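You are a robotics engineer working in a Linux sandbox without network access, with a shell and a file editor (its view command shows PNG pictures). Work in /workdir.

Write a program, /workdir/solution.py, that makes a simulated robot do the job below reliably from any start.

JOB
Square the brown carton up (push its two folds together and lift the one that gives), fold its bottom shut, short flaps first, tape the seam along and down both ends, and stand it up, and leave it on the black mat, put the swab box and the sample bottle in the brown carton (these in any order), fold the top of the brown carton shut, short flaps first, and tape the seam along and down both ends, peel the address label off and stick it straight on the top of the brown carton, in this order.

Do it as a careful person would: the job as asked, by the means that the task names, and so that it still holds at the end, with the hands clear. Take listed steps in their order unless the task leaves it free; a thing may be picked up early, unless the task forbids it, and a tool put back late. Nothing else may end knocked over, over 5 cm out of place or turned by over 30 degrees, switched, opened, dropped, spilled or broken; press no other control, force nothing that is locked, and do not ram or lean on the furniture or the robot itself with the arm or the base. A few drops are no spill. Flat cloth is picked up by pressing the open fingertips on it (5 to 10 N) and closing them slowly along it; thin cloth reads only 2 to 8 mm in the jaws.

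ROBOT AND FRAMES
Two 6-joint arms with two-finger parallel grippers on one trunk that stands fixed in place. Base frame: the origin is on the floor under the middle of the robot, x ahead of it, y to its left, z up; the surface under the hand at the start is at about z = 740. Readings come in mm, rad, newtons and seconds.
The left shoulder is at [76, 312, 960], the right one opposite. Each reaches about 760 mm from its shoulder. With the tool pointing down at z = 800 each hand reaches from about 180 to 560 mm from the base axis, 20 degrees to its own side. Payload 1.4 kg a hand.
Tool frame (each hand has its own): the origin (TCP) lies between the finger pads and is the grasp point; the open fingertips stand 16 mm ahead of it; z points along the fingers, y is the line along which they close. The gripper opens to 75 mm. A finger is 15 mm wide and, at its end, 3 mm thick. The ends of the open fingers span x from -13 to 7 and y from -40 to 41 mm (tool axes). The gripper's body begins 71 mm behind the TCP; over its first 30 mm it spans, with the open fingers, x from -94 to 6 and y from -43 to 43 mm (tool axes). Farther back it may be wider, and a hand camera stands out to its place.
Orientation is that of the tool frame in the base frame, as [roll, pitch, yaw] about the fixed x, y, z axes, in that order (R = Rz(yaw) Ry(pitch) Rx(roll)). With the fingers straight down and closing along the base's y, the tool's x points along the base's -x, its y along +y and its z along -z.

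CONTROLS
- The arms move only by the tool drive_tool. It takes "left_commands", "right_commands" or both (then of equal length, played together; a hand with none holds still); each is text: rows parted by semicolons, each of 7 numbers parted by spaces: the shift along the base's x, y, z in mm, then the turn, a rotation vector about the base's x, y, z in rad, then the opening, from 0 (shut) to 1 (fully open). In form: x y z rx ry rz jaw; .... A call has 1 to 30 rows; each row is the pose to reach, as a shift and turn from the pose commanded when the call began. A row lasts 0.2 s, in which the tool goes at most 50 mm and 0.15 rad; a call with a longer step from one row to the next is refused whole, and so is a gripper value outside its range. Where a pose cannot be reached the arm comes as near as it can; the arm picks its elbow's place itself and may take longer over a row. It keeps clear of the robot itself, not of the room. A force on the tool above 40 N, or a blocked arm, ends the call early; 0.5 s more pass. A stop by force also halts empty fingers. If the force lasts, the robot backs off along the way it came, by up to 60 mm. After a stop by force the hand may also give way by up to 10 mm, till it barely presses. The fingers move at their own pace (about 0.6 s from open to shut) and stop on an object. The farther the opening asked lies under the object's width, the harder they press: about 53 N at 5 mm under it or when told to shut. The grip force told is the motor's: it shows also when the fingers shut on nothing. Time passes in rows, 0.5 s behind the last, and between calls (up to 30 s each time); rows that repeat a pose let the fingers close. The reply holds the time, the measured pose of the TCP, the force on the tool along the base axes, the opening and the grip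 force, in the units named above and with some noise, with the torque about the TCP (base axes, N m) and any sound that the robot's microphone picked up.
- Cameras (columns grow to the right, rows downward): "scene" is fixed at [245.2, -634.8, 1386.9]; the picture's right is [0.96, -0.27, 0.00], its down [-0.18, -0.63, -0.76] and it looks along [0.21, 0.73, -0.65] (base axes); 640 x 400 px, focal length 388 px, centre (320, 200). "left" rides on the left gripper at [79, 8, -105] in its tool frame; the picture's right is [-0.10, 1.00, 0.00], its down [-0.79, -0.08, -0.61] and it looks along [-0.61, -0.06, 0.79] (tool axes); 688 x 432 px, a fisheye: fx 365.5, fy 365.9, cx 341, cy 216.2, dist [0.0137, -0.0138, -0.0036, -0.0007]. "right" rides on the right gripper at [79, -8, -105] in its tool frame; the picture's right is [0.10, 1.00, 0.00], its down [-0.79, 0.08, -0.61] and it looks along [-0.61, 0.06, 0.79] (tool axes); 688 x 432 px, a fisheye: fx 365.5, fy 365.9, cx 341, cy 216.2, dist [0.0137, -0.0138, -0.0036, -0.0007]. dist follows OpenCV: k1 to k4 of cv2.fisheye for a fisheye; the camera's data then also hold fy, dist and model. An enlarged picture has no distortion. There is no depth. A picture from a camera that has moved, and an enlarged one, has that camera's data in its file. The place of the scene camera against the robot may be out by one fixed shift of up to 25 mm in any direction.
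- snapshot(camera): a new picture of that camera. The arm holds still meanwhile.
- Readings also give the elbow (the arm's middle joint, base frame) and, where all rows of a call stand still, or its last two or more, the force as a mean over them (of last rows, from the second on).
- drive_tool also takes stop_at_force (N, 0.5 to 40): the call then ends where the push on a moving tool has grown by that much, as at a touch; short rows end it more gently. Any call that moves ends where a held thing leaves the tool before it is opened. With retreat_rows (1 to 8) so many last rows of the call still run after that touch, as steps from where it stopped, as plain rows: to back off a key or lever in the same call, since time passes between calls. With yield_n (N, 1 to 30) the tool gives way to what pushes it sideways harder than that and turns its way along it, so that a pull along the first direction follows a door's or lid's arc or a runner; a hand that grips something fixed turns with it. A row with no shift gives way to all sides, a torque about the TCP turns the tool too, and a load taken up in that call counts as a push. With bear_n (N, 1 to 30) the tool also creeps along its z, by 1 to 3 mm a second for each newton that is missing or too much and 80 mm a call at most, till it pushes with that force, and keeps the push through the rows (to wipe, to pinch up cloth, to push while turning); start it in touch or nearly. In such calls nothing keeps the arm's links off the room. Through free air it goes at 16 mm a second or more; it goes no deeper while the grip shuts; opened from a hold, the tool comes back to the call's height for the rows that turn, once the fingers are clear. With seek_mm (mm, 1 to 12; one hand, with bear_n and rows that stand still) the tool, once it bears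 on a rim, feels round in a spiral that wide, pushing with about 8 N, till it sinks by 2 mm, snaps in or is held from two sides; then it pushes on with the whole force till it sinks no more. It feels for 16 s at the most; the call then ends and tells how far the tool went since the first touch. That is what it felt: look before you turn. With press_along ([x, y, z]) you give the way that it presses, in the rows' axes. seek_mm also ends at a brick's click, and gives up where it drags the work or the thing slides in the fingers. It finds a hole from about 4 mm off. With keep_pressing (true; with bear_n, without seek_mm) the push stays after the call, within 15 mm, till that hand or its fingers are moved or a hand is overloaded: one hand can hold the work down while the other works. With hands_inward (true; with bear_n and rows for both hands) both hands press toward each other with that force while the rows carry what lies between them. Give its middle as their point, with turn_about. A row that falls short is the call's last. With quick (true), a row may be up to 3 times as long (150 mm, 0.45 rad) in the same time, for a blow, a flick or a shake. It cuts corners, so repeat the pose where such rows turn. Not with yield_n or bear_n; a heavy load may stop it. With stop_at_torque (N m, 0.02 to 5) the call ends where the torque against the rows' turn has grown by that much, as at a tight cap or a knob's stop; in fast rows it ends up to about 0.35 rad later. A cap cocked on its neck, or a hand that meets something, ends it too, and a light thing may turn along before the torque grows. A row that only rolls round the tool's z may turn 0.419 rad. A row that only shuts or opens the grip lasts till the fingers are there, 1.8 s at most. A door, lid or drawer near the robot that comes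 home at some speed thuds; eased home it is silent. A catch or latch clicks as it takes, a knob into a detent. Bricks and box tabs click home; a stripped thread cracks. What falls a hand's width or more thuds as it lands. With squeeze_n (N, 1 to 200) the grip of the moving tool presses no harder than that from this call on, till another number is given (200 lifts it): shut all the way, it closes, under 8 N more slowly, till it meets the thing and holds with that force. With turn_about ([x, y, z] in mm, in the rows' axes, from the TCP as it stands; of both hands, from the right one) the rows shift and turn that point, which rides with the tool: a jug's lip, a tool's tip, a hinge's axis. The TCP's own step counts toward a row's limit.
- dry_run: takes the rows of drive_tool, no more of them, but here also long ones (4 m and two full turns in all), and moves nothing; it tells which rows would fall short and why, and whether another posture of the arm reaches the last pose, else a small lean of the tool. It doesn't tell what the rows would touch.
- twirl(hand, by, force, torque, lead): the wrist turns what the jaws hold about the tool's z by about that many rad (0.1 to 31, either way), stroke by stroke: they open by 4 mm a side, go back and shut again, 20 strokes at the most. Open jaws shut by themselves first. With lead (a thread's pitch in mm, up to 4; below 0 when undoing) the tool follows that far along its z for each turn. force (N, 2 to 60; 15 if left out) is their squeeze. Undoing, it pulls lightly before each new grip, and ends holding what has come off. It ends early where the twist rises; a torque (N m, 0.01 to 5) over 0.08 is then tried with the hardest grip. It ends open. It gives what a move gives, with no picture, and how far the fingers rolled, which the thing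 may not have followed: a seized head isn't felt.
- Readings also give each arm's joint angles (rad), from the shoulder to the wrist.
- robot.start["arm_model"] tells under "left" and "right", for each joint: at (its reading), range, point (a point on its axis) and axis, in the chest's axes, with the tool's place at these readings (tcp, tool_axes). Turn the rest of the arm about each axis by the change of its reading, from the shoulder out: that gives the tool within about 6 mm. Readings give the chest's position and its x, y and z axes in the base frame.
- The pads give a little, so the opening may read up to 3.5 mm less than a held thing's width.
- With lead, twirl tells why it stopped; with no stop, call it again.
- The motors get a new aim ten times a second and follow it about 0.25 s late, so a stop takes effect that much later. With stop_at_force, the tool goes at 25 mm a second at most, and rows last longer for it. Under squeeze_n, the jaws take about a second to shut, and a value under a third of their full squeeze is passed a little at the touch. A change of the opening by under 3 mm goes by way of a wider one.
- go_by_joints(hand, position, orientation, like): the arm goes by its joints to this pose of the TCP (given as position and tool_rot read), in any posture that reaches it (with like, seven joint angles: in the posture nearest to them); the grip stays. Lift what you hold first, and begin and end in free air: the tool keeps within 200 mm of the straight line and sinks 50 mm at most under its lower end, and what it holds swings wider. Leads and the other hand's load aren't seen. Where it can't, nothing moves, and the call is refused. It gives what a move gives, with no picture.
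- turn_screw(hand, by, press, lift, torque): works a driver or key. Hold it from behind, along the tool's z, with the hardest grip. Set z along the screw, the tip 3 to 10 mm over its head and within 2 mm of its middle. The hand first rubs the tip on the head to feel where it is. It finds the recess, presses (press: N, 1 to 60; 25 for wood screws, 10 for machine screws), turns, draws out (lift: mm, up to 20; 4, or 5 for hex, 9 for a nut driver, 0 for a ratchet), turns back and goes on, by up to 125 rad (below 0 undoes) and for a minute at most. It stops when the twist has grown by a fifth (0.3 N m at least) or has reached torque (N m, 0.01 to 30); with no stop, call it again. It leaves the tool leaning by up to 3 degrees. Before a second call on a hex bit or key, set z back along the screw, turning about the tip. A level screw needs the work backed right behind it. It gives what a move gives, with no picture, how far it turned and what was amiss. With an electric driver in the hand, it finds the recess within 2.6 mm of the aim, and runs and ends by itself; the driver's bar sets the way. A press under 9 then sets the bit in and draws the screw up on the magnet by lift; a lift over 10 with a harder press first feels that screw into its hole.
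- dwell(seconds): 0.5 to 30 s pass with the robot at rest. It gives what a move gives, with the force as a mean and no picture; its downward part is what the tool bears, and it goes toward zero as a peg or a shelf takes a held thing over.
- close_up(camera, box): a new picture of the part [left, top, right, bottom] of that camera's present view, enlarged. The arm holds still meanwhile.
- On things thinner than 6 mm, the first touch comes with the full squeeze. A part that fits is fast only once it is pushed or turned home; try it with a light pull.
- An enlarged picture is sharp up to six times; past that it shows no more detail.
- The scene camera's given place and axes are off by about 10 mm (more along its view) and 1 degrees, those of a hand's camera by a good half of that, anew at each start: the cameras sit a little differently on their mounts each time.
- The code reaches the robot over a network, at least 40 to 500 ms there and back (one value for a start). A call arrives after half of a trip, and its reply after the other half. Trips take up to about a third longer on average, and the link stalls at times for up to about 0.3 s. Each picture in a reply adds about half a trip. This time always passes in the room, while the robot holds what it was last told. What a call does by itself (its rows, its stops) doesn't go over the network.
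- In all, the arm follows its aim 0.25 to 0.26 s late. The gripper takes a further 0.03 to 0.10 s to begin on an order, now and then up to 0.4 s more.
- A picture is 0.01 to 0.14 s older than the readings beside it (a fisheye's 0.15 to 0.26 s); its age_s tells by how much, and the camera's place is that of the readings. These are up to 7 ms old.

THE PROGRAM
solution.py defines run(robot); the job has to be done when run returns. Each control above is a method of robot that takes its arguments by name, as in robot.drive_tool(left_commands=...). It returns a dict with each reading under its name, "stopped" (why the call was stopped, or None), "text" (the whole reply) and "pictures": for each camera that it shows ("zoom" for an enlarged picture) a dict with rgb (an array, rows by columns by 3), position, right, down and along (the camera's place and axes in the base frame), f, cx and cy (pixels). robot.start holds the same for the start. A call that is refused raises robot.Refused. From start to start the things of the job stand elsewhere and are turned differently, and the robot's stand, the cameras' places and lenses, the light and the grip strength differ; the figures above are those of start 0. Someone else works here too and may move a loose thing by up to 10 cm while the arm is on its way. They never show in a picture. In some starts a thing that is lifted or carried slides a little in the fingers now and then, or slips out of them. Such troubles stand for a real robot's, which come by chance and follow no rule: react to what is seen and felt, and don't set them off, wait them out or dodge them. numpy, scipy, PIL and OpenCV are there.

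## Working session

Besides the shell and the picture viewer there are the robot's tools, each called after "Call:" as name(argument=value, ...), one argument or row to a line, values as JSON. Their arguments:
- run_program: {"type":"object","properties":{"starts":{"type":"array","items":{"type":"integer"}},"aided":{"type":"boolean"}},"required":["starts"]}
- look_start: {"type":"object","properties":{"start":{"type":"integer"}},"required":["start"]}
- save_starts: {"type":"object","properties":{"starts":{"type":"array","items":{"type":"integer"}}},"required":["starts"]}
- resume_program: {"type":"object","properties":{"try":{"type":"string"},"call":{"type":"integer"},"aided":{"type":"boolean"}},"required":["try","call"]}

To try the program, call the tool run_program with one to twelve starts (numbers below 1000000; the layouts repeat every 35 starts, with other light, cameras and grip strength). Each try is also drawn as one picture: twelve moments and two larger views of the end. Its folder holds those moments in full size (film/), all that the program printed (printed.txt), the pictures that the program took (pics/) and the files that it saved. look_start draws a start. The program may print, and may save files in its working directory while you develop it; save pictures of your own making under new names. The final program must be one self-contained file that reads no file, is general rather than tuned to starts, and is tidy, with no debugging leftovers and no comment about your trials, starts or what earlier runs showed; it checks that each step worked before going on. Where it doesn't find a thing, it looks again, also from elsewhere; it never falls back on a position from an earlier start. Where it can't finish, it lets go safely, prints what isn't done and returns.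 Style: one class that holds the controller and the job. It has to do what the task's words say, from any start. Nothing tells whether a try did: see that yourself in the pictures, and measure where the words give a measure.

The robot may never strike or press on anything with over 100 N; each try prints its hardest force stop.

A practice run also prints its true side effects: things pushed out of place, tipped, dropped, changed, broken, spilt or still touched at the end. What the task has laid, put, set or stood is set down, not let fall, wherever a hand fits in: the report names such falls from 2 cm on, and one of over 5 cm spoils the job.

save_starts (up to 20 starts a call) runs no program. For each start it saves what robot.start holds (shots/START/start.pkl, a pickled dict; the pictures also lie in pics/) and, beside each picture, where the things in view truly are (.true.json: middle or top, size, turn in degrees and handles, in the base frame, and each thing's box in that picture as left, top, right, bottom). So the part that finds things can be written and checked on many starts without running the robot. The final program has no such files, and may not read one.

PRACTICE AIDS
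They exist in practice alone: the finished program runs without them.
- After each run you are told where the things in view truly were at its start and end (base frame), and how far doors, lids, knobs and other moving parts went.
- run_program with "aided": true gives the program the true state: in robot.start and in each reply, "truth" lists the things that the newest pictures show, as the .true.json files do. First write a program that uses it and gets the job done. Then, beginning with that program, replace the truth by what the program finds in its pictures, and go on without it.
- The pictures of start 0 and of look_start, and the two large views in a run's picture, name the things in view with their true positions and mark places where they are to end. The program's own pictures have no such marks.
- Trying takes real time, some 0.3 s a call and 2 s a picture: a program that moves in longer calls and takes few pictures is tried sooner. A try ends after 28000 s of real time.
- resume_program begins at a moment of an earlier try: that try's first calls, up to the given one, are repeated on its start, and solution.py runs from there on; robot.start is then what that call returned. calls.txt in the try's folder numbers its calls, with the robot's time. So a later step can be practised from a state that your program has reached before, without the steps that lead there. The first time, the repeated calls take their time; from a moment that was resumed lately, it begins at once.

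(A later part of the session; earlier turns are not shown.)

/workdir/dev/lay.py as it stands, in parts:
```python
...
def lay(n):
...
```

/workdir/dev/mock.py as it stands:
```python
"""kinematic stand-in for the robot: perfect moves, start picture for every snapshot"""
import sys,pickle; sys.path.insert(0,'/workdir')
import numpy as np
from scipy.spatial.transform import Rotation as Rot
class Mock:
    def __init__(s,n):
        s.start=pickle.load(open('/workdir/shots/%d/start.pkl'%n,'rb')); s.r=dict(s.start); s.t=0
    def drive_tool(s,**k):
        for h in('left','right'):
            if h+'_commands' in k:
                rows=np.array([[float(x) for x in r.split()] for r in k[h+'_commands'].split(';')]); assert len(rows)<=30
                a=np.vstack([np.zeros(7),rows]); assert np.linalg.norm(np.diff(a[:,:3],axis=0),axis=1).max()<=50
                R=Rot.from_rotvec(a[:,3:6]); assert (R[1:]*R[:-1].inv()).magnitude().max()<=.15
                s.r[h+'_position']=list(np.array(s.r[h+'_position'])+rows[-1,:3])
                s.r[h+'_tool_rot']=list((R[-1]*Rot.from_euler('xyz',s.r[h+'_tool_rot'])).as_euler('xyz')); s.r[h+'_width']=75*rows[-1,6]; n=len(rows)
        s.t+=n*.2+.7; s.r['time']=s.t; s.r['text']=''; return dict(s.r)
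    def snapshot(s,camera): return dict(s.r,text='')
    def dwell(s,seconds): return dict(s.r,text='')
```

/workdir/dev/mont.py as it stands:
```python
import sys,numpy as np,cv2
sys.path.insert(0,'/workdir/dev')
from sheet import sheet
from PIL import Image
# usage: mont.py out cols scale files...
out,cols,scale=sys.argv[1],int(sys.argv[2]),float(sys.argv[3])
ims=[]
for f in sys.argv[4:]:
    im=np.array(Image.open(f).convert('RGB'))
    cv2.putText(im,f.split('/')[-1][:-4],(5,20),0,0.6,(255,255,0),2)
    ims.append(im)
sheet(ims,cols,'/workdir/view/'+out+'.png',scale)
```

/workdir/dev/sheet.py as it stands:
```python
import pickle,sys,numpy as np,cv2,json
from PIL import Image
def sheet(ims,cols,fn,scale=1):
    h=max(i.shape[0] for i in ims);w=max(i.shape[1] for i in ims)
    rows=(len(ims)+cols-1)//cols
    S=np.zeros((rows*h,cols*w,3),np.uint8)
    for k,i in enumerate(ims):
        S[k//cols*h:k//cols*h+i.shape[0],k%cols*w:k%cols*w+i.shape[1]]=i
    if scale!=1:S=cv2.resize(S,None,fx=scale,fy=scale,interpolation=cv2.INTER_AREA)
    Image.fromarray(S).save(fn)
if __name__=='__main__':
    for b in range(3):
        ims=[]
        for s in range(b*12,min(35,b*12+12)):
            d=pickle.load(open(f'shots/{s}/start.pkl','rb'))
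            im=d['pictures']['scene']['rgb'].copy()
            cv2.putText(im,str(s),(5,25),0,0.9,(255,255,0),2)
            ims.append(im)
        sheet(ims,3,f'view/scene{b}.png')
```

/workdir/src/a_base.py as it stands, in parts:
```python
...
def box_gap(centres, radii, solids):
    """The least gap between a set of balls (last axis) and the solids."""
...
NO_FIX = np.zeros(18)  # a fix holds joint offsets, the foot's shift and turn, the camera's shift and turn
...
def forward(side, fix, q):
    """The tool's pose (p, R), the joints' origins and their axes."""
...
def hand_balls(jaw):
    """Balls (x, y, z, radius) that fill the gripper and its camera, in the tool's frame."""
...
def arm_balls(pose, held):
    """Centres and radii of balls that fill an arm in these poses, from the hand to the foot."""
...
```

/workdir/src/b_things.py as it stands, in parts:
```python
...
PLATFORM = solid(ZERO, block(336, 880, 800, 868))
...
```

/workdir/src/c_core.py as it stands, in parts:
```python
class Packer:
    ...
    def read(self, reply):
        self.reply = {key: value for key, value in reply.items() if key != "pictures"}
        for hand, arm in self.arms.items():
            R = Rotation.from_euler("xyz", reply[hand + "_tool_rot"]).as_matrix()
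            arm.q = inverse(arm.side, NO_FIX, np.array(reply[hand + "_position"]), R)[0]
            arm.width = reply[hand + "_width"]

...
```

```bash
cd /workdir; cat src/d6_load.py src/d7_label.py; cat src/z_dev.py; cat res logs; cat dev/lay.py
```

```text
    # ------------------------------------------------------------------------- filling

    @staticmethod
    def stowing(name, place, pitch, low, high):
        """The way of the left hand with a thing, from above the carton's flaps down to its floor."""
        if name == "box":
            stages = ((6, 980, high), (14, 886, (low + high) / 2), (22, 826, low), (22, 786, low))
            return [on(place, vec(x, 0, z + 0.1 * low), ry(-tilt) @ rz(-90) @ leaning(1, pitch, 0), point=ZERO)
                    for x, z, tilt in stages]
        stages = ((-20, 1008, 1), (-28, 919, 0.5), (-35, 874, 0), (-35, 824, 0))
        return [on(place, vec(x, 0, z), leaning(1, pitch + share * (high - pitch), 0), point=ZERO)
                for x, z, share in stages]

    def stowing_leeway(self, name, *settings):
        return 3 * np.min([self.joints("left", target)[1] for target in self.stowing(name, *settings)], 0)

    def loading_site(self):
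        """The free place on the mat, nearest to the taping site, where the left hand reaches down into the carton."""
        mat = self.places["mat"]

        def leeway(x, y, yaw):
            site = vec(x, y, yaw)
            overhang = np.maximum(mat[0] - 66 - x, y - mat[1] - 85)
            return np.min([self.site_leeway(site) - 5, self.stowing_leeway("box", site, 0, 18, 34), 25 - 0.6 * overhang,
                           self.stowing_leeway("bottle", site, 10, 0, 34)], 0)

        site, leeway = self.choose(leeway, self.places["carton"], (mat[0] - 90, mat[1] - 85, -12),
                                   (mat[0] + 66, mat[1] + 120, 8))
        self.trace("plan", site, leeway)
        return site

    def plan_grip(self, name, free):
        """The left hand's grip on the box or the bottle, and its leeway; unless free, one that suits the carton."""
        place, (off, height) = self.places[name], HANDLES[name]
        toward = wrap(atan(place[1] - 300, place[0] - 60) - place[2])

        def grip(heading, pitch, lean, along):
            return vec(along * cos(heading), along * sin(heading), height), rz(heading) @ leaning(1, pitch, lean)

        def plan(heading, pitch, turn, lean, along):
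            return self.choose(lambda *settings: self.grasp_leeway("left", name, place, *grip(*settings)),
                               (heading, pitch, 0, off), (heading - turn, 0, -lean, off - 1.8 * along),
                               (heading + turn, 60 if free else 12, lean, off + along), 12)

        if name == "bottle":
            plans = [plan(toward, 10, 100, 0, 0)]
        else:
            plans = [plan(heading, 0, 0, 16 * free, 26 * free)
                     for heading in sorted((0, 180), key=lambda heading: abs(wrap(heading - toward)))]
        settings, leeway = max(plans, key=lambda plan: min(plan[1], 10))
        self.trace("plan", name, free, settings, leeway)
        return grip(*settings), leeway

    def fetch(self, *names):
        """Moves to a handier spot what cannot be gripped upright where it stands."""
        for name in names:
            self.find("left", name)
            if self.plan_grip(name, False)[1] < 3:
                self.pick("left", name, lambda: self.plan_grip(name, True)[0])
                self.put("left", self.near_spot())

    def inside(self, name):
        """Looks down into the carton; tells whether the thing's colour shows there."""
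        place = self.places["carton"]
        view = self.look("left", at(place, 790 * Z), distance=(300, 400), steep=(76, 88))
        opening = project(view.eye, at(place, block(140, 200, BOTTOM, BOTTOM)[:4])).astype(np.int32)
        within = cv2.fillConvexPoly(np.zeros((HEIGHT, WIDTH), np.uint8), opening, 1) > 0
        count = (evidence(view, "green" if name == "box" else "shaded blue")[within] > 0).sum()
        self.trace("inside", [view], [("brown", TALL, 1)], place, count)
        return count > 150

    def stow(self, name):
        """Puts a thing down in the carton."""
        if name not in self.solids and self.inside(name):
            return
        self.fetch(name)
        self.pick("left", name, lambda: self.plan_grip(name, False)[0])
        place, pitch = self.places["carton"], np.degrees(np.arcsin(-self.arms["left"].held[2][2, 0]))
        tilts, leeway = self.choose(lambda *tilts: self.stowing_leeway(name, place, pitch, *tilts),
                                    (10, 20), (8, 10), (22, 40))
        self.trace("plan", tilts, leeway)
        way = self.stowing(name, place, pitch, *tilts)
        self.travel("left", way[0])
        for target in way[:3]:
            self.reach(15, 3, left=target)
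            self.trace("stow")
        self.lower("left", shifted(way[3], 2 * Z))
        self.trace("down", self.lag("left"))
        self.release("left", 0.72 if name == "box" else 0.66)
        self.move(15, 1, left=way[2::-1])
        self.trace("out")
        if not self.inside(name):
            raise RuntimeError("the %s is not in the carton" % name)

    def near_spot(self):
        """A free spot for what the left hand holds, where it can be taken again with an upright grip."""
        mat, (name, point, R) = self.places["mat"], self.arms["left"].held
        upright = rz(atan(R[1, 1], R[0, 1]) - 90) @ leaning(1, 8, 0)

        def leeway(x, y, yaw):
            place = vec(x, y, yaw)
            return np.min([self.free_spot(name, place) - 10]
                          + [self.grasp_leeway("left", name, place, point, axes) for axes in (R, upright)], 0)

        spot, leeway = self.choose(leeway, (430, mat[1] + 305, 0), (280, mat[1] + 245, -180), (520, mat[1] + 340, 180))
        self.trace("plan", spot, leeway)
        return spot

    # ------------------------------------------------------------------------- labelling

    def peel(self):
        """Takes the label by the end that stands off its feeder, and draws it off upward.

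        The shut fingers point at the feeder's edge, so that the label bends up there and is not kinked.
        """
        def stops(pitch, heading, across):
            x, z = -10 * sin(pitch), 10 * cos(pitch) + 2
            stages = ((-80, 70, 0.4), (-45, 15, 0.4), (-38, 0, 0.4), (x - 1, 1, 0.4), (x, z, 0.15), (x, z, 0),
                      (52, 113, 0), (15, 150, 0))
            return [on(self.places["label"], at(vec(FEEDER_EDGE, across, heading), vec(x, 0, 815 + z)),
                       rz(heading) @ leaning(1, pitch, 0) @ rz(-90), jaw) for x, z, jaw in stages]

        self.park("right")
        for _ in range(4):
            settings, leeway = self.choose(lambda *settings: self.leeway({"left": stops(*settings)}, ["label"]),
                                           (58, 0, 0), (38, 0, -24), (66, 14, 0), 12)
            self.trace("plan", settings, leeway)
            self.travel("left", stops(*settings)[0], hold=1)
            if self.locate("left", "label"):
                break
        else:
            raise RuntimeError("the label does not stay in its place")
        way = stops(*settings)
        self.move(15, left=way[1])
        self.reach(10, left=way[2])
        self.reach(6, left=way[3])
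        self.trace("at label")
        self.move(2, 1, left=way[4])
        self.trace("half")
        self.drive({"left": [self.arms["left"].ordered] * 4}, {"left": [0.1, 0.05, 0.02, 0]}, 4, squeeze_n=200)
        self.trace("shut")
        self.arms["left"].cargo = grid((-20, 20), [0], (35, 65, 95), [24])
        self.move(7, left=way[6:])
        self.trace("peeled")

    def see_label(self):
        """How the label hangs in the left hand, as the right camera sees it: its offset, its free length, its turn."""
        arm, pose = self.arms["left"], self.pose("left")
        cargo, arm.cargo = arm.cargo, arm.cargo[:0]
        view = self.look("right", self.where("left", 125 * Z), distance=(250, 350), steep=(45, 75), inward=(55, 110))
        arm.cargo = cargo

        def corners(x):
            across, free, turn, droop = np.moveaxis(x[..., None], -2, 0)
            sheet = vec(np.array([-1, 1, 1, -1] * 2) * LABEL_SIZE[1] / 2, 0, free * np.array([0, 0, 1, 1] * 2))
            sheet = sheet @ back(rx(droop[..., 0]) @ ry(turn[..., 0])) + across[..., None] * X
            return pose.p + (TIP + sheet) @ pose.R.T

        found = climb(lambda x: cover(view, "white", project(view.eye, corners(x))[:, None]),
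                      vec(0, 100, 0, 0), (40, 15, 25, 25), self.rng)[0]
        share = fill([view], [("white", corners(found), 1)], ZERO)[0]
        self.trace("held label", [view], [("white", corners(found), 1)], ZERO, found, share)
        if share < 0.6:
            arm.cargo = cargo[:0]
            raise RuntimeError("the label is not in the hand")
        return found[:3]

    def pad(self, side, y, z=0, force=0):
        """Shut fingertips over the middle line of the carton's top."""
        return on(self.places["carton"], vec(0, y, TOP + z), leaning(side, 12, 40), 0, -force * Z)

    def stick(self):
        """Lowers the label on the top, free end first; the right hand presses that, and the left one slips off."""
        place, R = self.places["carton"], rz(-90) @ leaning(1, 62, 0) @ rz(-90)
        hover = on(place, vec(0, 10, TOP + 100), R, 0)
        self.travel("left", hover)
        self.reach(left=hover)
        across, free, turn = self.see_label()

        def tips(z, out=0, jaw=0):
            y = np.sqrt(free ** 2 - min(z, 62) ** 2 * (out == 0)) - LABEL_SIZE[0] / 2 - 2 + out
            return on(place, vec(0, y, TOP + z), R @ ry(-turn), jaw, point=TIP + across * X)

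        self.travel("right", self.pad(-1, -75, 70))
        self.reach(10, left=tips(78))
        self.move(5, 2, left=[tips(z) for z in (62, 48, 34, 20, 9)])
        self.trace("label down")
        self.reach(within=3, right=self.pad(-1, -28, 22))
        self.move(6, 3, right=[self.pad(-1, -28), self.pad(-1, -28, force=10)])
        self.release("left", 0.12)
        self.move(5, left=[tips(z, out, 0.12) for z, out in ((10, 14), (12, 29), (15, 49), (35, 74))])
        self.move(8, right=[self.pad(-1, -28), self.pad(-1, -28, 45)])
        self.trace("label free")

    def smooth(self):
        """Presses the label's middle, then wipes it toward both ends at once, so that the carton is not dragged."""
        self.bring(left=self.pad(1, 70, 45), right=self.pad(-1, -28, 45))
        self.reach(within=3, right=self.pad(-1, 0, 15))
        self.move(5, right=[self.pad(-1, 0, z, force) for z, force in ((0, 0), (0, 10), (0, 10), (0, 0), (15, 0))])
        self.reach(within=3, **both(lambda side: self.pad(side, 20 * side, 15)))
        stroke = ((20, 0, 0), (20, 0, 8), (54, 0, 8), (54, 0, 0), (60, 45, 0))
        self.move(5, 1, **both(lambda side: [self.pad(side, y * side, z, force) for y, z, force in stroke]))

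    def label_on_top(self):
        """Looks at the carton; gives the label's place in the carton's frame, or None if it is not on the top."""
        self.see_carton(SHUT)
        carton, shape = self.places["carton"], [("white", block(*LABEL_SIZE[::-1], TOP, TOP), 1)]
        place = self.fit(self.views, shape, carton, (50, 60, 40))[0]
        self.trace("label", self.views, shape, place, (place - carton) @ rz(carton[2]), fill(self.views, shape, place))
        off = (place - carton) @ rz(carton[2])
        return off if fill(self.views, shape, place)[0] > 0.6 and (np.abs(off[:2]) < (45, 60)).all() else None

    def label(self):
        left = self.arms["left"]
        if not len(left.cargo) and self.label_on_top() is None:
            self.peel()
        if len(left.cargo):
            self.stick()
        self.smooth()
        off = self.label_on_top()
        if off is None or (np.abs(off) > (33, 44, 8)).any():
            raise RuntimeError("the label does not lie straight on the top")



# ================================================================ DEV
import sys, pickle, time, traceback
np.set_printoptions(precision=1, suppress=True, linewidth=200)
_call = Packer.call
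SHAPES['mat'] = [('dark', block(*MAT_SIZE, MAT_TOP, MAT_TOP), 1)]
def _dcall(self, control, **a):
    self.n += 1; q0 = [x.q for x in self.arms.values()]
    try: r = _call(self, control, **a)
    except Exception as e:
        print('   REFUSED', self.n, control, str(e)[:200]); raise
    for t in r.get('truth') or []: self.T[t['name']] = dict(t, n=self.n)
    known = ('stops so far', 'time', 'left_', 'right_', 'chest', 'left joints allow', 'right joints allow', 'taken')
    for l in r['text'].split('\n'):
        if l and not l.startswith(known) and 'times; it has' not in l and 'heard: rip' != l.strip(): print('   [%d] %s' % (self.n, l[:230]), *([fmt(x) for x in q0 + [a.q for a in self.arms.values()]] if not l.startswith('heard') else []))
    return r
Packer.call = _dcall
def rel(self, p):
    """true base position -> my frame"""
    M = self.T['black mat']['top']; p = np.array(p, float)
    return at(self.places['mat'], p - (M[0], M[1], 0))
def tplace(self, name, off=(0, 0, 0), dyaw=0):
    t = self.T.get(name)
    if t is None or 'black mat' not in self.T: return np.full(3, np.nan)
    p = rel(self, np.array(t['centre']) + rz(t['yaw']) @ np.array(off, float))
    return vec(p[0], p[1], wrap(t['yaw'] + dyaw + self.places['mat'][2]))
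def draw(self, views, shapes, name, scale=.5):
    ims = []
    for v in views:
        im = v.rgb[..., ::-1].clip(0, 255).astype('u1').copy(); im[v.hidden] = im[v.hidden] // 2 + np.array([40, 0, 40], 'u1')
        for shape, place in shapes:
            for k, c, w in (SHAPES[shape] if isinstance(shape, str) else shape):
                if w > 0: cv2.polylines(im, [cv2.convexHull(project(v.eye, at(place, c)).clip(-3e3, 3e3).round().astype('i4'))], True, (0, 255, 0), 1, cv2.LINE_AA)
        ims.append(cv2.resize(im[20:520, 60:940], None, fx=scale, fy=scale, interpolation=cv2.INTER_AREA))
    while len(ims) > 4 and len(ims) % 4: ims.append(ims[0] * 0)
    cv2.imwrite(name + '.jpg', np.vstack([np.hstack(ims[i:i + 4]) for i in range(0, len(ims), 4)]))
def dsave(self, name):
    d = {k: v for k, v in self.__dict__.items() if k not in ('robot', 'views')}
    d['arms'] = {h: {k: v for k, v in vars(a).items() if k != 'lens'} for h, a in self.arms.items()}
    d['lensinfo'] = self.lensinfo
    pickle.dump(d, open(name + '.pkl', 'wb'))
def dload(robot, path):
    d = pickle.load(open(path, 'rb')); self = Packer.__new__(Packer); self.__dict__.update(d); self.robot = robot; self.taped = d.get('taped')
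    self.arms = {h: SimpleNamespace(**a) for h, a in d['arms'].items()}
    for h, p in d['lensinfo'].items():
        self.arms[h].lens = cv2.fisheye.initUndistortRectifyMap(np.array([[p['f'], 0, p['cx']], [0, p['fy'], p['cy']], [0, 0, 1]]), np.array(p['dist'], float), np.eye(3), np.array([[FOCAL, 0, MIDDLE[0]], [0, FOCAL, MIDDLE[1]], [0, 0, 1]]), (WIDTH, HEIGHT), cv2.CV_32FC1)
    return self
def cstate(self):
    o = []
    for n, t in sorted(self.T.items()):
        if n.startswith('brown carton ') and 'now' in t and n.split()[2] + n.split()[3] != 'rightwall' and n.split()[2] + n.split()[3] != 'backwall' and (abs(t['now']) > 2.5):
            o.append(''.join(x[0] for x in n.split()[2:4]).upper() + ('=' if t.get('n') == self.n else '~') + '%d' % t['now'])
    t = self.T.get('address label')
    if t and t.get('n') == self.n and 'gun' in self.places and self.n > 300 and len(self.arms['left'].cargo) + (abs(t['centre'][2] - 815) > 1): o = ['L', fmt(rel(self, t['centre'])), 'y%d t%d' % (t['yaw'], t['tilt']), fmt(t['foot_top_z'])]
    t = self.T.get('brown carton')
    return ('C%s%s y%d t%d ' % ('=' if t.get('n') == self.n else '~', rel(self, t['centre']).round().astype(int), t['yaw'], t['tilt']) if t else '') + ' '.join(o)
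def fmt(x):
    if isinstance(x, (np.ndarray, list, tuple)): return '(' + ' '.join(fmt(y) for y in x) + ')'
    return '%.0f' % x if isinstance(x, (float, np.floating)) and abs(x) > 3 else '%.1f' % x if isinstance(x, (float, np.floating)) else str(x)
def keep(self, tag, views, place):
    V = [dict(hand=v.hand, eye=v.eye, png=cv2.imencode('.jpg', v.rgb.clip(0, 255).astype('u1'), [1, 97, 7, 0x111111])[1], hidden=np.packbits(v.hidden),
              off=[float(np.median((t - u)[200:300, 400:600])) for t, u in zip(tones_of(v.rgb.astype('f4')), v.tones.astype('f4'))]) for v in views]
    T = {n: (t, rel(self, t.get('centre') or t.get('top'))) for n, t in self.T.items() if 'black mat' in self.T and (t.get('centre') or t.get('top'))}
    pickle.dump(dict(V=V, T=T, place=place, n=self.n, mat=self.places['mat']), open('k%02d_%s.pkl' % (self.sheet, tag.replace(' ', '_')), 'wb'))
def tones_of(rgb):
    tone = np.log(cv2.GaussianBlur(rgb, (0, 0), 0.9) + 2); return tone[..., 0] - tone[..., 1], tone[..., 1] - tone[..., 2], tone.mean(2)
def unkeep(path):
    d = pickle.load(open(path, 'rb')); V = []
    for v in d['V']:
        rgb = cv2.imdecode(v['png'], 1).astype('f4'); r, y, l = (t - np.float32(o) for t, o in zip(tones_of(rgb), v['off']))
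        V.append(SimpleNamespace(hand=v['hand'], eye=v['eye'], rgb=rgb.astype('u1'), tones=np.array([r, y, l], 'f2'), hidden=np.unpackbits(v['hidden']).reshape(HEIGHT, WIDTH) > 0, maps={}, sums={}))
    d['V'] = V; return SimpleNamespace(**d)
def trace(self, tag, *a):
    if a and isinstance(a[0], list) and isinstance(a[0][0], SimpleNamespace):
        self.sheet = getattr(self, 'sheet', 0) + 1
        draw(self, a[0], [(a[1], a[2]), ('mat', self.places['mat'])], 'v%02d_%s' % (self.sheet, tag.replace(' ', '_'))); keep(self, tag, a[0], a[2]); a = a[2:]
        print(self.n, tag, *map(fmt, a), cstate(self) if 'black mat' in self.T else ''); return
    if tag in ('site', 'drag', 'plan'): print(self.n, tag, *map(fmt, a)); return
    print(self.n, tag, *map(fmt, a), *('%s%s F%s' % (h[0], fmt(self.where(h)), fmt(np.round(self.reply[h + '_ft_force']).astype(int))) for h in SIDES), cstate(self) if 'black mat' in self.T else '')
Packer.trace = trace
_move = Packer.move
FINE = False
def _dmove(self, speed=30, hold=0, **ways):
    if not FINE: return _move(self, speed, hold, **ways)
    ways = {h: w if isinstance(w, list) else [w] for h, w in ways.items()}; heard = ''
    for k in range(max(map(len, ways.values()))):
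        heard += _move(self, speed, hold, **{h: w[min(k, len(w) - 1)] for h, w in ways.items()}); self.trace('  fine')
    return heard
Packer.move = _dmove
#!/bin/bash
# res RUN FIRST [LAST]: dev build that resumes from the checkpoint before step FIRST of that run ("-" = from the start)
cd /workdir
if [ "$1" = - ]; then P=None; F=0; else D=$(ls -d runs/$1* | head -1); P="'/workdir/$D/step$(($2-1)).pkl'"; F=$2; python3 -c "
import pickle; print('${D##*/}','call',pickle.load(open($P,'rb'))['n'])"; fi
sed -e "1s|.*|RESUME, FIRST, LAST = $P, $F, ${3:-99}|" -e "s|PREP|${PREP:-pass}|" src/hook.py > /tmp/hook.py; ./build /tmp/hook.py
#!/bin/bash
# logs of the newest run's starts
N0=$(ls -d /workdir/runs/* | sort -V | tail -1 | sed 's/.*\///; s/_.*//'); N0=${R:-$N0}
for d in $(ls -d /workdir/runs/${N0}_* | sort -V); do echo "== ${d##*/}"; cat $d/log.txt | grep -E "${G:-.}" | sed -E 's/[BFLR]B[=~](89|90) ?//g; s/ t90//; s/LW~[0-9]+ ?//' | cut -c1-${W:-220} | tail -${N:-60}; done
exec(open("/workdir/dev/ld.py").read())
import json
def truth(n):
    T={}
    for f in sorted(glob.glob('/workdir/shots/%d/pics/*.true.json'%n)):
        j=json.load(open(f))
        for t in (j if isinstance(j,list) else j.get('things',[])): T[t['name']]=t
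    return T
def lay(n):
    T=truth(n); P=Packer(Mock(n)); P.trace=lambda *a:None; P.n=0; P.T={}
    M=T.get('black mat'); P.places['mat']=vec(*M['top'][:2],0); P.furnish()
    for k,tn,dy in (('gun','red tape gun',0),('box','swab box',0),('bottle','sample bottle',0),('label','address label',90)):
        t=T.get(tn)
        if t: P.note(k,vec(*t['centre'][:2],wrap(t['yaw']+dy) if k!='bottle' else 0))
        elif k=='gun': P.note(k,P.places['mat']+(29,-310,5))
    t=T.get('brown carton') or dict(centre=[M['top'][0]-5,M['top'][1]+70,0],yaw=-90); P.places['flat']=vec(*(np.array(t['centre'])+rz(t['yaw'])@vec(70,0,0))[:2],wrap(t['yaw']+90))
    P.homes={"gun":P.places["gun"]}; return P
if __name__=='__main__':
    for n in range(35):
        try: P=lay(n)
        except Exception as e: print(n,repr(e)); continue
        m=P.places['mat']; print(n,fmt(m[:2]),*[k[:3]+fmt(P.places[k]) for k in('flat','gun','box','bottle','label') if k in P.places])
```

```bash
cd /workdir; cat src/hook.py; grep -h "robot's body\|meet the" runs/*/log.txt | cut -c1-400 | sort | uniq | tail -20; python3 dev/lay.py
```

```text
RESUME, FIRST, LAST = None, 0, 99
def _attempt(action):
    try: action()
    except Exception as e:
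        print('TROUBLE', '<'.join(f.name for f in traceback.extract_tb(e.__traceback__)[:0:-1] if f.name not in ('<lambda>','go')), repr(e)[:150]); _attempt.n += 1
        if not isinstance(e, RuntimeError): print(*traceback.format_exc().splitlines()[-7:], sep='\n')
        return False
    return True
_attempt.n = 0
Packer.attempt = staticmethod(_attempt)
def run(robot):
    sys.stdout = open('log.txt', 'w', buffering=1); t0 = time.process_time()
    if RESUME: self = dload(robot, RESUME)
    else:
        self = Packer(robot); self.n = 0; self.T = {t['name']: t for t in robot.start.get('truth') or []}
        self.lensinfo = {h: {k: v for k, v in robot.start['pictures'][h].items() if k != 'rgb'} for h in SIDES}
    PREP
    def wrapped(k, name, step):
        def go():
            step(); dsave(self, 'step%d' % k); print('DONE', k, name, 'call', self.n, 'time', self.reply['time'])
            if k == 0: surveyed(self)
        return name, go
    steps = [wrapped(k, *s) for k, s in enumerate(self.steps()) if FIRST <= k <= LAST]
    Packer.steps = lambda self: steps
    self.work()
    print('END calls', self.n, 'cpu %.0f' % (time.process_time() - t0), 'time', self.reply['time'], 'troubles', _attempt.n, 'MB', __import__('resource').getrusage(0).ru_maxrss // 1024)
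def surveyed(self):
    V = self.views
    S = [(n, self.places[n]) for n in ('mat', 'flat', 'gun', 'box', 'bottle', 'label')]; draw(self, V, S, 'survey')
    if 'black mat' not in self.T: return
    o = ['mat' + fmt(self.places['mat'] - vec(*self.T['black mat']['top'][:2], 0)), 'flat' + fmt(self.places['flat'] - tplace(self, 'brown carton', (70, 0, 0), 90)), 'apex', *[fmt((a.apexes - project(a.mount, APEXES)).ravel()) if a.apexes is not None else None for a in self.arms.values()]]
    for n, tn, dy in (('gun', 'red tape gun', 0), ('box', 'swab box', 0), ('bottle', 'sample bottle', 0), ('label', 'address label', 90)):
        p = self.places[n]; e = p - tplace(self, tn, dyaw=dy); e[2] = wrap(e[2], 180 if n == 'box' else 360) * (n != 'bottle'); o.append(n + fmt(e))
    print(*o)
   [41] right hand out of reach, approached as far as the arm can: row 3 (row 3: the arm would meet the other arm; short by 19.0 mm and 0.087 rad)
   [422] left hand out of reach, approached as far as the arm can: row 2 (row 2: the arm would meet the robot's body; short by 22.0 mm and 0.017 rad) (10 -22 118 74 -0.2 0.5) (-10 -22 118 74 -0.1 -0.1) (7 -28 135 62 -1.5 -0.2) (-10 -22 118 74 -0.1 -0.1)
   [43] right hand out of reach, approached as far as the arm can: row 1 (row 1: the arm would meet the other arm; short by 16.0 mm and 0.087 rad)
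   [45] right hand out of reach, approached as far as the arm can: row 1 (row 1: the arm would meet the other arm; short by 13.0 mm and 0.14 rad)
   [49] right hand out of reach, approached as far as the arm can: row 1 (row 1: the arm would meet the other arm; short by 5.0 mm and 0.017 rad)
   [51] right hand out of reach, approached as far as the arm can: row 1 (row 1: the arm would meet the other arm; short by 13.0 mm and 0.105 rad)
   [51] right hand out of reach, approached as far as the arm can: row 9 (row 9: the arm would meet the other arm; short by 9.0 mm and 0.087 rad)
   [52] right hand out of reach, approached as far as the arm can: row 9 (row 9: the arm would meet the other arm; short by 9.0 mm and 0.087 rad)
   [53] right hand out of reach, approached as far as the arm can: row 1 (row 1: the arm would meet the other arm; short by 9.0 mm and 0.052 rad)
   [557] left hand out of reach, approached as far as the arm can: row 18 (row 18: the arm would meet the other arm; short by 14.0 mm and 0.052 rad) (-45 34 86 25 1.6 -9) (68 76 33 -12 -71 -70) (7 -22 111 71 0.1 0.2) (68 76 33 -12 -71 -70)
   [55] right hand out of reach, approached as far as the arm can: row 1 (row 1: the arm would meet the other arm; short by 11.0 mm and 0.105 rad)
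   [55] right hand out of reach, approached as far as the arm can: row 10 (row 10: the arm would meet the other arm; short by 7.0 mm and 0.105 rad)
   [56] right hand out of reach, approached as far as the arm can: row 10 (row 10: the arm would meet the other arm; short by 6.0 mm and 0.105 rad)
   [57] right hand out of reach, approached as far as the arm can: row 1 (row 1: the arm would meet the other arm; short by 10.0 mm and 0.105 rad)
   [61] right hand out of reach, approached as far as the arm can: row 6 (row 6: the arm would meet the other arm; short by 5.0 mm and 0.14 rad)
   [61] right hand out of reach, approached as far as the arm can: row 9 (row 9: the arm would meet the other arm; short by 3.0 mm and 0.07 rad)
   [62] right hand out of reach, approached as far as the arm can: row 6 (row 6: the arm would meet the other arm; short by 4.0 mm and 0.122 rad)
   [63] right hand out of reach, approached as far as the arm can: row 1 (row 1: the arm would meet the other arm; short by 17.0 mm and 0.14 rad)
   [65] right hand out of reach, approached as far as the arm can: row 1 (row 1: the arm would meet the other arm; short by 3.0 mm and 0.052 rad)
   [67] right hand out of reach, approached as far as the arm can: row 1 (row 1: the arm would meet the other arm; short by 21.0 mm and 0.087 rad)
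0 (435 -50) fla(377 -157 -4) gun(464 -360 5) box(465 234 28) bot(322 204 0.0) lab(591 230 4)
1 (435 -50) fla(370 -75 0.0) gun(464 -360 5) box(481 223 -66) bot(388 245 0.0) lab(606 228 -6)
2 (485 0.0) fla(480 0.0 0.0) gun(514 -296 10) box(448 270 -179) bot(358 228 0.0) lab(640 275 0.0)
3 (385 0.0) fla(380 0.0 0.0) gun(414 -310 5) box(307 259 50) bot(425 329 0.0) lab(540 275 0.0)
4 (435 -50) fla(494 -104 58) gun(458 -343 10) box(457 215 145) bot(325 238 0.0) lab(610 200 21)
5 (435 -50) fla(487 -91 26) gun(481 -343 12) box(492 224 73) bot(385 213 0.0) lab(581 230 -3.0)
6 (335 0.0) fla(328 10 6) gun(364 -310 5) box(353 259 -20) bot(221 312 0.0) lab(526 285 -2.0)
7 (385 0.0) fla(401 -76 -1.0) gun(466 -333 0.0) box(379 278 112) bot(251 243 0.0) lab(564 248 17)
8 (435 0.0) fla(430 0.0 0.0) gun(464 -310 5) box(503 287 88) bot(363 324 0.0) lab(590 275 0.0)
9 (435 -50) fla(436 -109 -1.0) gun(464 -348 11) box(478 220 -127) bot(366 220 0.0) lab(590 225 0.0)
10 (485 0.0) fla(481 -6 21) gun(533 -293 12) box(549 243 3.0) bot(382 289 0.0) lab(653 289 0.0)
11 (485 -50) fla(476 -103 -28) gun(514 -360 5) box(504 236 103) bot(418 257 0.0) lab(618 231 -7)
12 (485 -100) fla(513 -151 12) gun(514 -410 5) box(372 77 -97) bot(485 178 0.0) lab(627 179 -11)
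13 (435 -50) fla(456 -104 9) gun(464 -360 5) box(464 232 136) bot(365 214 0.0) lab(597 224 -2.0)
14 (385 -50) fla(445 -71 33) gun(428 -369 4) box(442 217 22) bot(310 214 0.0) lab(550 229 0.0)
15 (485 0.0) fla(438 -105 9) gun(514 -310 5) box(504 291 -150) bot(384 235 0.0) lab(635 279 -1.0)
16 (535 -150) fla(509 -266 -26) gun(564 -460 5) box(542 165 166) bot(485 79 0.0) lab(705 113 -11)
17 (435 0.0) fla(439 -18 11) gun(464 -310 5) box(319 285 -91) bot(435 338 0.0) lab(569 278 -20)
18 (335 -50) fla(346 -96 -9) gun(364 -346 10) box(367 223 3.0) bot(246 220 0.0) lab(526 211 1.0)
19 (485 -100) fla(500 -129 12) gun(514 -410 5) box(556 161 86) bot(457 189 0.0) lab(644 172 -7)
20 (435 -50) fla(454 -92 22) gun(481 -371 4) box(400 251 17) bot(501 178 0.0) lab(619 213 -15)
21 (435 50) fla(430 50 0.0) gun(464 -246 10) box(476 294 -137) bot(299 335 0.0) lab(590 325 0.0)
22 (385 0.0) fla(380 0.0 0.0) gun(414 -310 5) box(383 231 -176) bot(256 332 0.0) lab(540 275 0.0)
23 (435 -50) fla(501 -54 25) gun(493 -366 5) box(476 222 102) bot(324 210 0.0) lab(573 236 0.0)
24 (385 50) fla(389 21 -8) gun(495 -274 3.0) box(399 324 91) bot(316 306 0.0) lab(488 331 2.0)
25 (485 -150) fla(466 -194 11) gun(514 -460 5) box(427 145 -136) bot(659 -56 0.0) lab(604 120 -12)
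26 (335 -50) fla(406 -24 116) gun(362 -352 8) box(361 213 72) bot(252 272 0.0) lab(469 233 -1.0)
27 (435 -50) fla(487 -95 11) gun(464 -350 10) box(466 238 -100) bot(342 246 0.0) lab(560 222 -11)
28 (435 50) fla(430 50 0.0) gun(464 -260 5) box(359 333 9) bot(486 370 0.0) lab(590 325 0.0)
29 (385 -50) fla(376 -57 -17) gun(414 -360 5) box(442 225 -18) bot(315 227 0.0) lab(554 223 2.0)
30 (435 -50) fla(444 -79 -14) gun(464 -360 5) box(462 241 83) bot(314 211 0.0) lab(565 225 -8)
31 (335 50) fla(326 -6 1.0) gun(371 -248 14) box(420 348 -89) bot(231 352 0.0) lab(519 306 9)
32 (485 0.0) fla(480 0.0 0.0) gun(514 -296 10) box(470 242 -171) bot(677 172 0.0) lab(640 275 0.0)
33 (485 -100) fla(480 -100 0.0) gun(514 -410 5) box(502 192 -168) bot(380 238 0.0) lab(640 175 0.0)
34 (485 50) fla(480 50 0.0) gun(523 -268 6) box(510 328 146) bot(389 319 0.0) lab(635 328 3.0)
```

```bash
cd /workdir; cut -c1-220 runs/092_start12/log.txt | grep -n -A22 "STEP.*stand the carton up\|step 7" | head -60; ls runs/092_start12
```

```text
calls.txt
film
film.png
k01_lying_tube.pkl
k02_lying_tube.pkl
k03_lying_tube.pkl
k04_lying_tube.pkl
k05_lying_tube.pkl
k06_lying_tube.pkl
k07_lying_tube.pkl
k08_lying_tube.pkl
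k09_lying_tube.pkl
k10_locate_gun.pkl
k11_locate_gun.pkl
k12_lying_tube.pkl
k13_standing_tube.pkl
k14_see.pkl
k15_see.pkl
k16_see.pkl
k17_locate_gun.pkl
k18_locate_gun.pkl
k19_held_gun.pkl
k20_see.pkl
k21_see.pkl
k22_see.pkl
k23_see.pkl
k24_locate_box.pkl
k25_locate_box.pkl
k26_locate_box.pkl
k27_locate_box.pkl
k28_locate_box.pkl
k29_locate_box.pkl
k30_locate_box.pkl
k31_locate_box.pkl
k32_locate_box.pkl
k33_locate_box.pkl
k34_locate_box.pkl
k35_locate_box.pkl
k36_locate_gun.pkl
k37_locate_gun.pkl
k38_locate_gun.pkl
log.txt
pics
printed.txt
solution.py
step0.pkl
step1.pkl
step2.pkl
step3.pkl
step4.pkl
step5.pkl
step6.pkl
step7.pkl
survey.jpg
v01_lying_tube.jpg
v02_lying_tube.jpg
v03_lying_tube.jpg
v04_lying_tube.jpg
v05_lying_tube.jpg
v06_lying_tube.jpg
v07_lying_tube.jpg
v08_lying_tube.jpg
v09_lying_tube.jpg
v10_locate_gun.jpg
v11_locate_gun.jpg
v12_lying_tube.jpg
v13_standing_tube.jpg
v14_see.jpg
v15_see.jpg
v16_see.jpg
v17_locate_gun.jpg
v18_locate_gun.jpg
v19_held_gun.jpg
v20_see.jpg
v21_see.jpg
v22_see.jpg
v23_see.jpg
v24_locate_box.jpg
v25_locate_box.jpg
v26_locate_box.jpg
v27_locate_box.jpg
v28_locate_box.jpg
v29_locate_box.jpg
v30_locate_box.jpg
v31_locate_box.jpg
v32_locate_box.jpg
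v33_locate_box.jpg
v34_locate_box.jpg
v35_locate_box.jpg
v36_locate_gun.jpg
v37_locate_gun.jpg
v38_locate_gun.jpg
```

```bash
cd /workdir; grep -A22 "^DONE 6" runs/092_start12/log.txt | sed -E 's/[BFLR]B[=~](89|90) ?//g' | cut -c1-200; grep "robot's body" runs/*/log.txt | cut -c1-330 | sed 's/hand out of reach, approached as far as the arm can//' | tail -12; python3 dev/mont.py a 1 0.8 runs/092_start12/v21_see.jpg runs/092_start12/v22_see.jpg runs/092_start12/v23_see.jpg
```

```text
DONE 6 fold and tape the long bottom flaps call 272 time 553.2
272 plan (493 -8 -5) 25
276 see (461 -97 5) 0 (534 471) (0.9 1.0) C=[ 390 -100  863] y-85 t90 LW=88 
276 plan tape (206 44 44)
276 plan (487 -53 0.4) (25 10) 48
280 carry 5 l(409 9 846) F(-3 9 -1) r(427 -196 844) F(0 -8 0) C=[390 -95 863] y-86 t90 LW=88 
281 carry 8 l(478 51 907) F(-2 6 0) r(479 -156 907) F(-2 -6 -1) C=[502 -51 923] y-91 t162 LW=88 
282 carry 9 l(479 51 865) F(0 7 3) r(478 -156 865) F(0 -6 1) C=[504 -51 896] y-91 t161 LW=88 
283 carry None l(478 78 907) F(0 0 0) r(479 -183 906) F(0 1 -1) C=[504 -51 896] y-91 t161 LW=88 
287 see (443 -58 2.9) 0 (872 862) (0.9 0.9) C=[504 -51 896] y-91 t161 LW=88 
287 plan tape (0 0 0)
287 plan (493 -8 -5) (26 40) 18
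291 carry 5 l(443 53 818) F(1 7 0) r(452 -154 817) F(-1 -7 -2) C=[506 -49 896] y-93 t162 LW=88 
292 carry 8 l(505 94 818) F(-2 7 1) r(488 -111 818) F(0 -6 1) C=[553 -15 896] y-100 t163 LW=88 
293 carry 9 l(505 94 816) F(-1 6 0) r(488 -111 816) F(0 -7 1) C=[552 -15 896] y-100 t164 LW=88 
294 carry None l(508 121 861) F(0 0 -1) r(488 -138 863) F(0 1 -2) C=[521 -12 887] y-102 t180 LW=88 
298 see (474 -9 -9) 0 (771) (0.9 0.9) C=[521 -12 887] y-102 t180 LW=88 
DONE 7 stand the carton up call 298 time 609.6
298 plan box False (0.0 0.0 0.0 12) -11
299 plan box True (0.0 0.0 12 38) 5
301 locate box (370 89 85) (-1.8 9 2.7) 0.9 0.7 C=[521 -12 887] y-102 t180 LW=88 
303 locate box (370 89 85) (0.1 0.0 0.1) 0.9 0.7 C=[521 -12 887] y-102 t180 LW=88 
308 grip box 49 5 l(377 126 759) F(-1 1 2) r(236 -334 981) F(1 0 1) C=[521 -12 887] y-102 t180 LW=88 
runs/010_start3/log.txt:   [2] left : row 3 (row 3: the arm would meet the robot's body; short by 8.0 mm and 0.0 rad)
runs/010_start3/log.txt:   [2] right : row 3 (row 3: the arm would meet the robot's body; short by 9.0 mm and 0.0 rad)
runs/092_start6/log.txt:   [398] left : row 2 (row 2: the arm would meet the robot's body; short by 19.0 mm and 0.14 rad) (-1.5 -22 131 59 0.3 8) (-10 -22 118 74 0.4 0.1) (2.0 -25 135 59 -1.0 4) (-10 -22 118 74 0.4 0.1)
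runs/092_start6/log.txt:   [404] left : row 2 (row 2: the arm would meet the robot's body; short by 20.0 mm and 0.017 rad) (10 -22 118 74 -0.3 -0.3) (-10 -22 118 74 0.3 -0.1) (7 -28 135 62 -1.5 -0.9) (-10 -22 118 74 0.3 -0.1)
runs/092_start6/log.txt:   [410] left : row 2 (row 2: the arm would meet the robot's body; short by 21.0 mm and 0.017 rad) (10 -22 119 73 -0.5 -0.2) (-10 -22 118 74 -0.1 -0.1) (7 -28 135 62 -1.3 -0.0) (-10 -22 118 74 -0.1 -0.0)
runs/092_start6/log.txt:   [416] left : row 2 (row 2: the arm would meet the robot's body; short by 18.0 mm and 0.017 rad) (9 -22 118 74 -0.2 -0.5) (-10 -22 118 74 -0.1 0.3) (7 -28 135 62 -1.8 -0.1) (-10 -22 118 74 -0.1 0.2)
runs/092_start6/log.txt:   [422] left : row 2 (row 2: the arm would meet the robot's body; short by 22.0 mm and 0.017 rad) (10 -22 118 74 -0.2 0.5) (-10 -22 118 74 -0.1 -0.1) (7 -28 135 62 -1.5 -0.2) (-10 -22 118 74 -0.1 -0.1)
```

View /workdir/view/a.png

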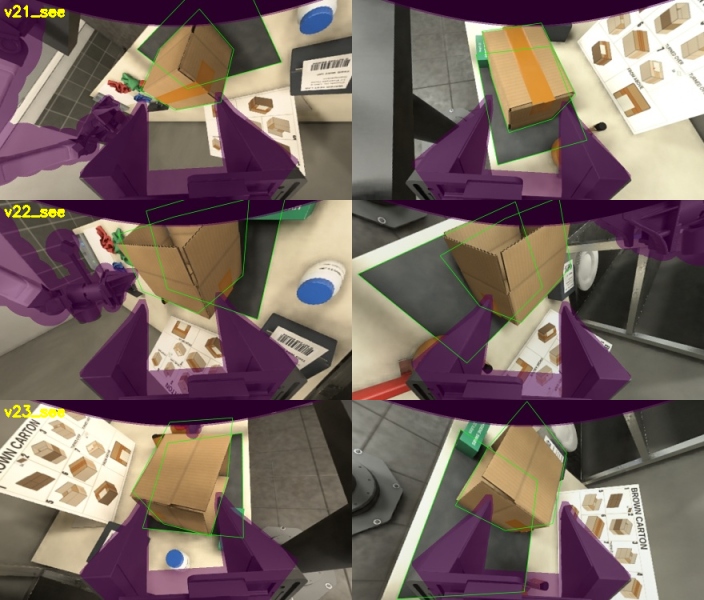

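```bash
cd /workdir; cat dev/ld.py; cat > /tmp/t.py <<'E'
exec(open("/workdir/dev/lay.py").read().split("if __name__")[0])
for q in [(7,-28,135,62,-1.5,0),(2,-25,135,59,-1,4),(10,-22,118,74,0,0),(-1.5,-22,131,59,.3,8),(25,-15,105,78,0,0)]:
    p=forward(1,NO_FIX,np.array(q,float)); H=hand_balls(.8); c,r=arm_balls(p,H); n=len(H)
    d=cdist(c[:n],c[-7:])-r[:n,None]-r[-7:]
    i,j=np.unravel_index(d.argmin(),d.shape); print(q,p.p.round(),d.min(),H[i],c[i].round(),j,c[-7:][j].round(), box_gap(c[:-2],r[:-2],[PLATFORM]))
E
python3 /tmp/t.py; grep -B12 -m1 "robot's body" runs/092_start6/log.txt | cut -c1-150; grep -B3 -A3 -m1 "body" runs/010_start3/log.txt | cut -c1-200; python3 - <<'E'
import pickle
d=pickle.load(open('/workdir/shots/0/start.pkl','rb')); print(d.keys()); print(d['arm_model']['left'])
E
```

```text
import sys,glob; sys.path.insert(0,'/workdir/dev')
from mock import *
exec(''.join(open(f).read() for f in sorted(glob.glob('/workdir/src/[a-e]*_*.py')))+open('/workdir/src/z_dev.py').read())
Packer.call=_call
def views(run):
    V=pickle.load(open(glob.glob('/workdir/runs/%s*/views.pkl'%run)[0],'rb'))
    for v in V: v.rgb,v.red,v.yellow,v.light=(x.astype('f4') for x in (v.rgb,v.red,v.yellow,v.light))
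    return V
(7, -28, 135, 62, -1.5, 0) [210. 314. 934.] -9.645441491337678 [  93.    0. -122.   18.] [  96.  303. 1036.] 1 [  49.  299. 1018.] 50.0
(2, -25, 135, 59, -1, 4) [222. 306. 927.] -3.002935908783428 [  93.    0. -122.   18.] [ 107.  310. 1029.] 1 [  52.  300. 1020.] 50.0
(10, -22, 118, 74, 0, 0) [227. 329. 994.] 27.566226044494826 [  93.    0. -122.   18.] [ 116.  310. 1098.] 2 [  31.  295. 1082.] 50.0
(-1.5, -22, 131, 59, 0.3, 8) [240. 302. 937.] 13.425836334902499 [  93.    0. -122.   18.] [ 125.  318. 1038.] 1 [  55.  300. 1021.] 50.0
(25, -15, 105, 78, 0, 0) [ 245.  386. 1031.] 50.20462093857374 [  93.    0. -122.   18.] [ 139.  337. 1131.] 2 [  47.  294. 1088.] 50.0
376 locate box (344 272 -18) (-0.1 0.3 0.0) 0.9 1.0 C=[473 -65 794] y-93 t90 BB~90 FB~90 LB=90 LW=87 RB~90
379 grip box 44 17 l(353 269 757) F(-1 1 -1) r(237 -321 983) F(0 -1 0) C=[473 -65 794] y-93 t90 BB~90 FB~90 LB=90 LW=87 RB~90
380 plan (11 27) 25
382 stow l(414 -65 967) F(-3 4 -3) r(237 -321 983) F(0 0 0) C=[473 -65 794] y-93 t90 L (517 300 815) y-92 t0 (814 816)
383 stow l(420 -64 871) F(0 -2 0) r(237 -321 983) F(0 0 1) C=[473 -65 794] y-93 t90 L (517 300 815) y-92 t0 (814 816)
384 stow l(429 -64 810) F(-4 5 -2) r(237 -321 983) F(0 0 0) C=[473 -65 794] y-93 t90 L (517 300 815) y-92 t0 (814 816)
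391 down (0.6 -0.3 -0.2) l(427 -62 772) F(-3 3 1) r(237 -321 983) F(0 0 0) C=[473 -62 794] y-93 t90 L (517 300 815) y-92 t0 (814 816)
394 out l(416 -62 963) F(1 -2 1) r(237 -321 983) F(-1 0 -1) C=[473 -62 794] y-93 t90 BB=90 FB=90 LB=89 LW=87 RB~89
396 inside (402 -63 -2.4) 5452 C=[473 -62 794] y-93 t90 BB=90 FB~90 LB=89 LW=87 RB=89
DONE 8 put the swab box in call 396 time 886.2
396 plan bottle False (6 10 0.0 0.0) 22
396 plan bottle False (6 10 0.0 0.0) 23
   [398] left hand out of reach, approached as far as the arm can: row 2 (row 2: the arm would meet the robot's body; short by 19.0 mm and 0.14 rad) (
   [2] left hand out of reach, approached as far as the arm can: row 3 (row 3: the arm would meet the robot's body; short by 8.0 mm and 0.0 rad)
   [2] right hand out of reach, approached as far as the arm can: row 3 (row 3: the arm would meet the robot's body; short by 9.0 mm and 0.0 rad)
[10 t11.7] r p[ 377.7 -185.5  761.8] lag[ 0.7 -0.5  0.8] dR[-0.5 -0.4 -0.2] F[0.4 0.  0.4] M[-0.07, -0.01, 0.0] w0.0 g41 q[0.31, 0.68, 1.83, 0.62, 1.58, 0.31]
[11 t13.0] r p[ 378.  -186.2  758.4] lag[ 1.  -1.2  0.4] dR[-0.5 -0.4 -0.2] F[0.1 0.4 0. ] M[-0.04, 0.03, 0.01] w0.0 g41 q[0.31, 0.69, 1.84, 0.61, 1.58, 0.31]
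dict_keys(['stopped', 'text', 'time', 'left_position', 'left_tool_rot', 'left_ft_force', 'left_ft_torque', 'left_width', 'left_gripper_force', 'left_joint angles', 'left_elbow', 'right_position', 'right_tool_rot', 'right_ft_force', 'right_ft_torque', 'right_width', 'right_gripper_force', 'right_joint angles', 'right_elbow', 'chest position', 'chest axes', 'pictures', 'arm_model'])
{'at': [-0.6346, 0.07243, 0.0, 1.77535, 1.28945, 1.57882, -0.63286], 'range': [[-2.58309, 3.01942], [-1.53589, 2.05949], [0.0, 0.0], [0.03491, 3.05433], [-1.53589, 1.53589], [0.03491, 3.10669], [-2.05949, 2.05949]], 'point': [[60.0, 300.0, -40.9], [76.1, 311.8, 0.0], [76.1, 311.8, 0.0], [91.5, 323.2, 263.3], [294.5, 472.6, 254.1], [326.6, 496.2, 180.2], [294.7, 473.1, 144.8]], 'axis': [[0.0, 0.0, -1.0], [-0.5928, 0.8053, 0.0], [0.0, 0.0, 0.0], [-0.5928, 0.8053, 0.0], [-0.5928, 0.8053, 0.0], [0.8053, 0.5928, 0.0045], [0.0011, -0.0091, 1.0]], 'slides': [False, False, False, False, False, False, False], 'tcp': [250.6, 474.2, 13.8], 'tool_axes': [[-1.0, -0.0017, 0.0011], [-0.0016, 1.0, 0.0091], [-0.0011, 0.0091, -1.0]]}
```

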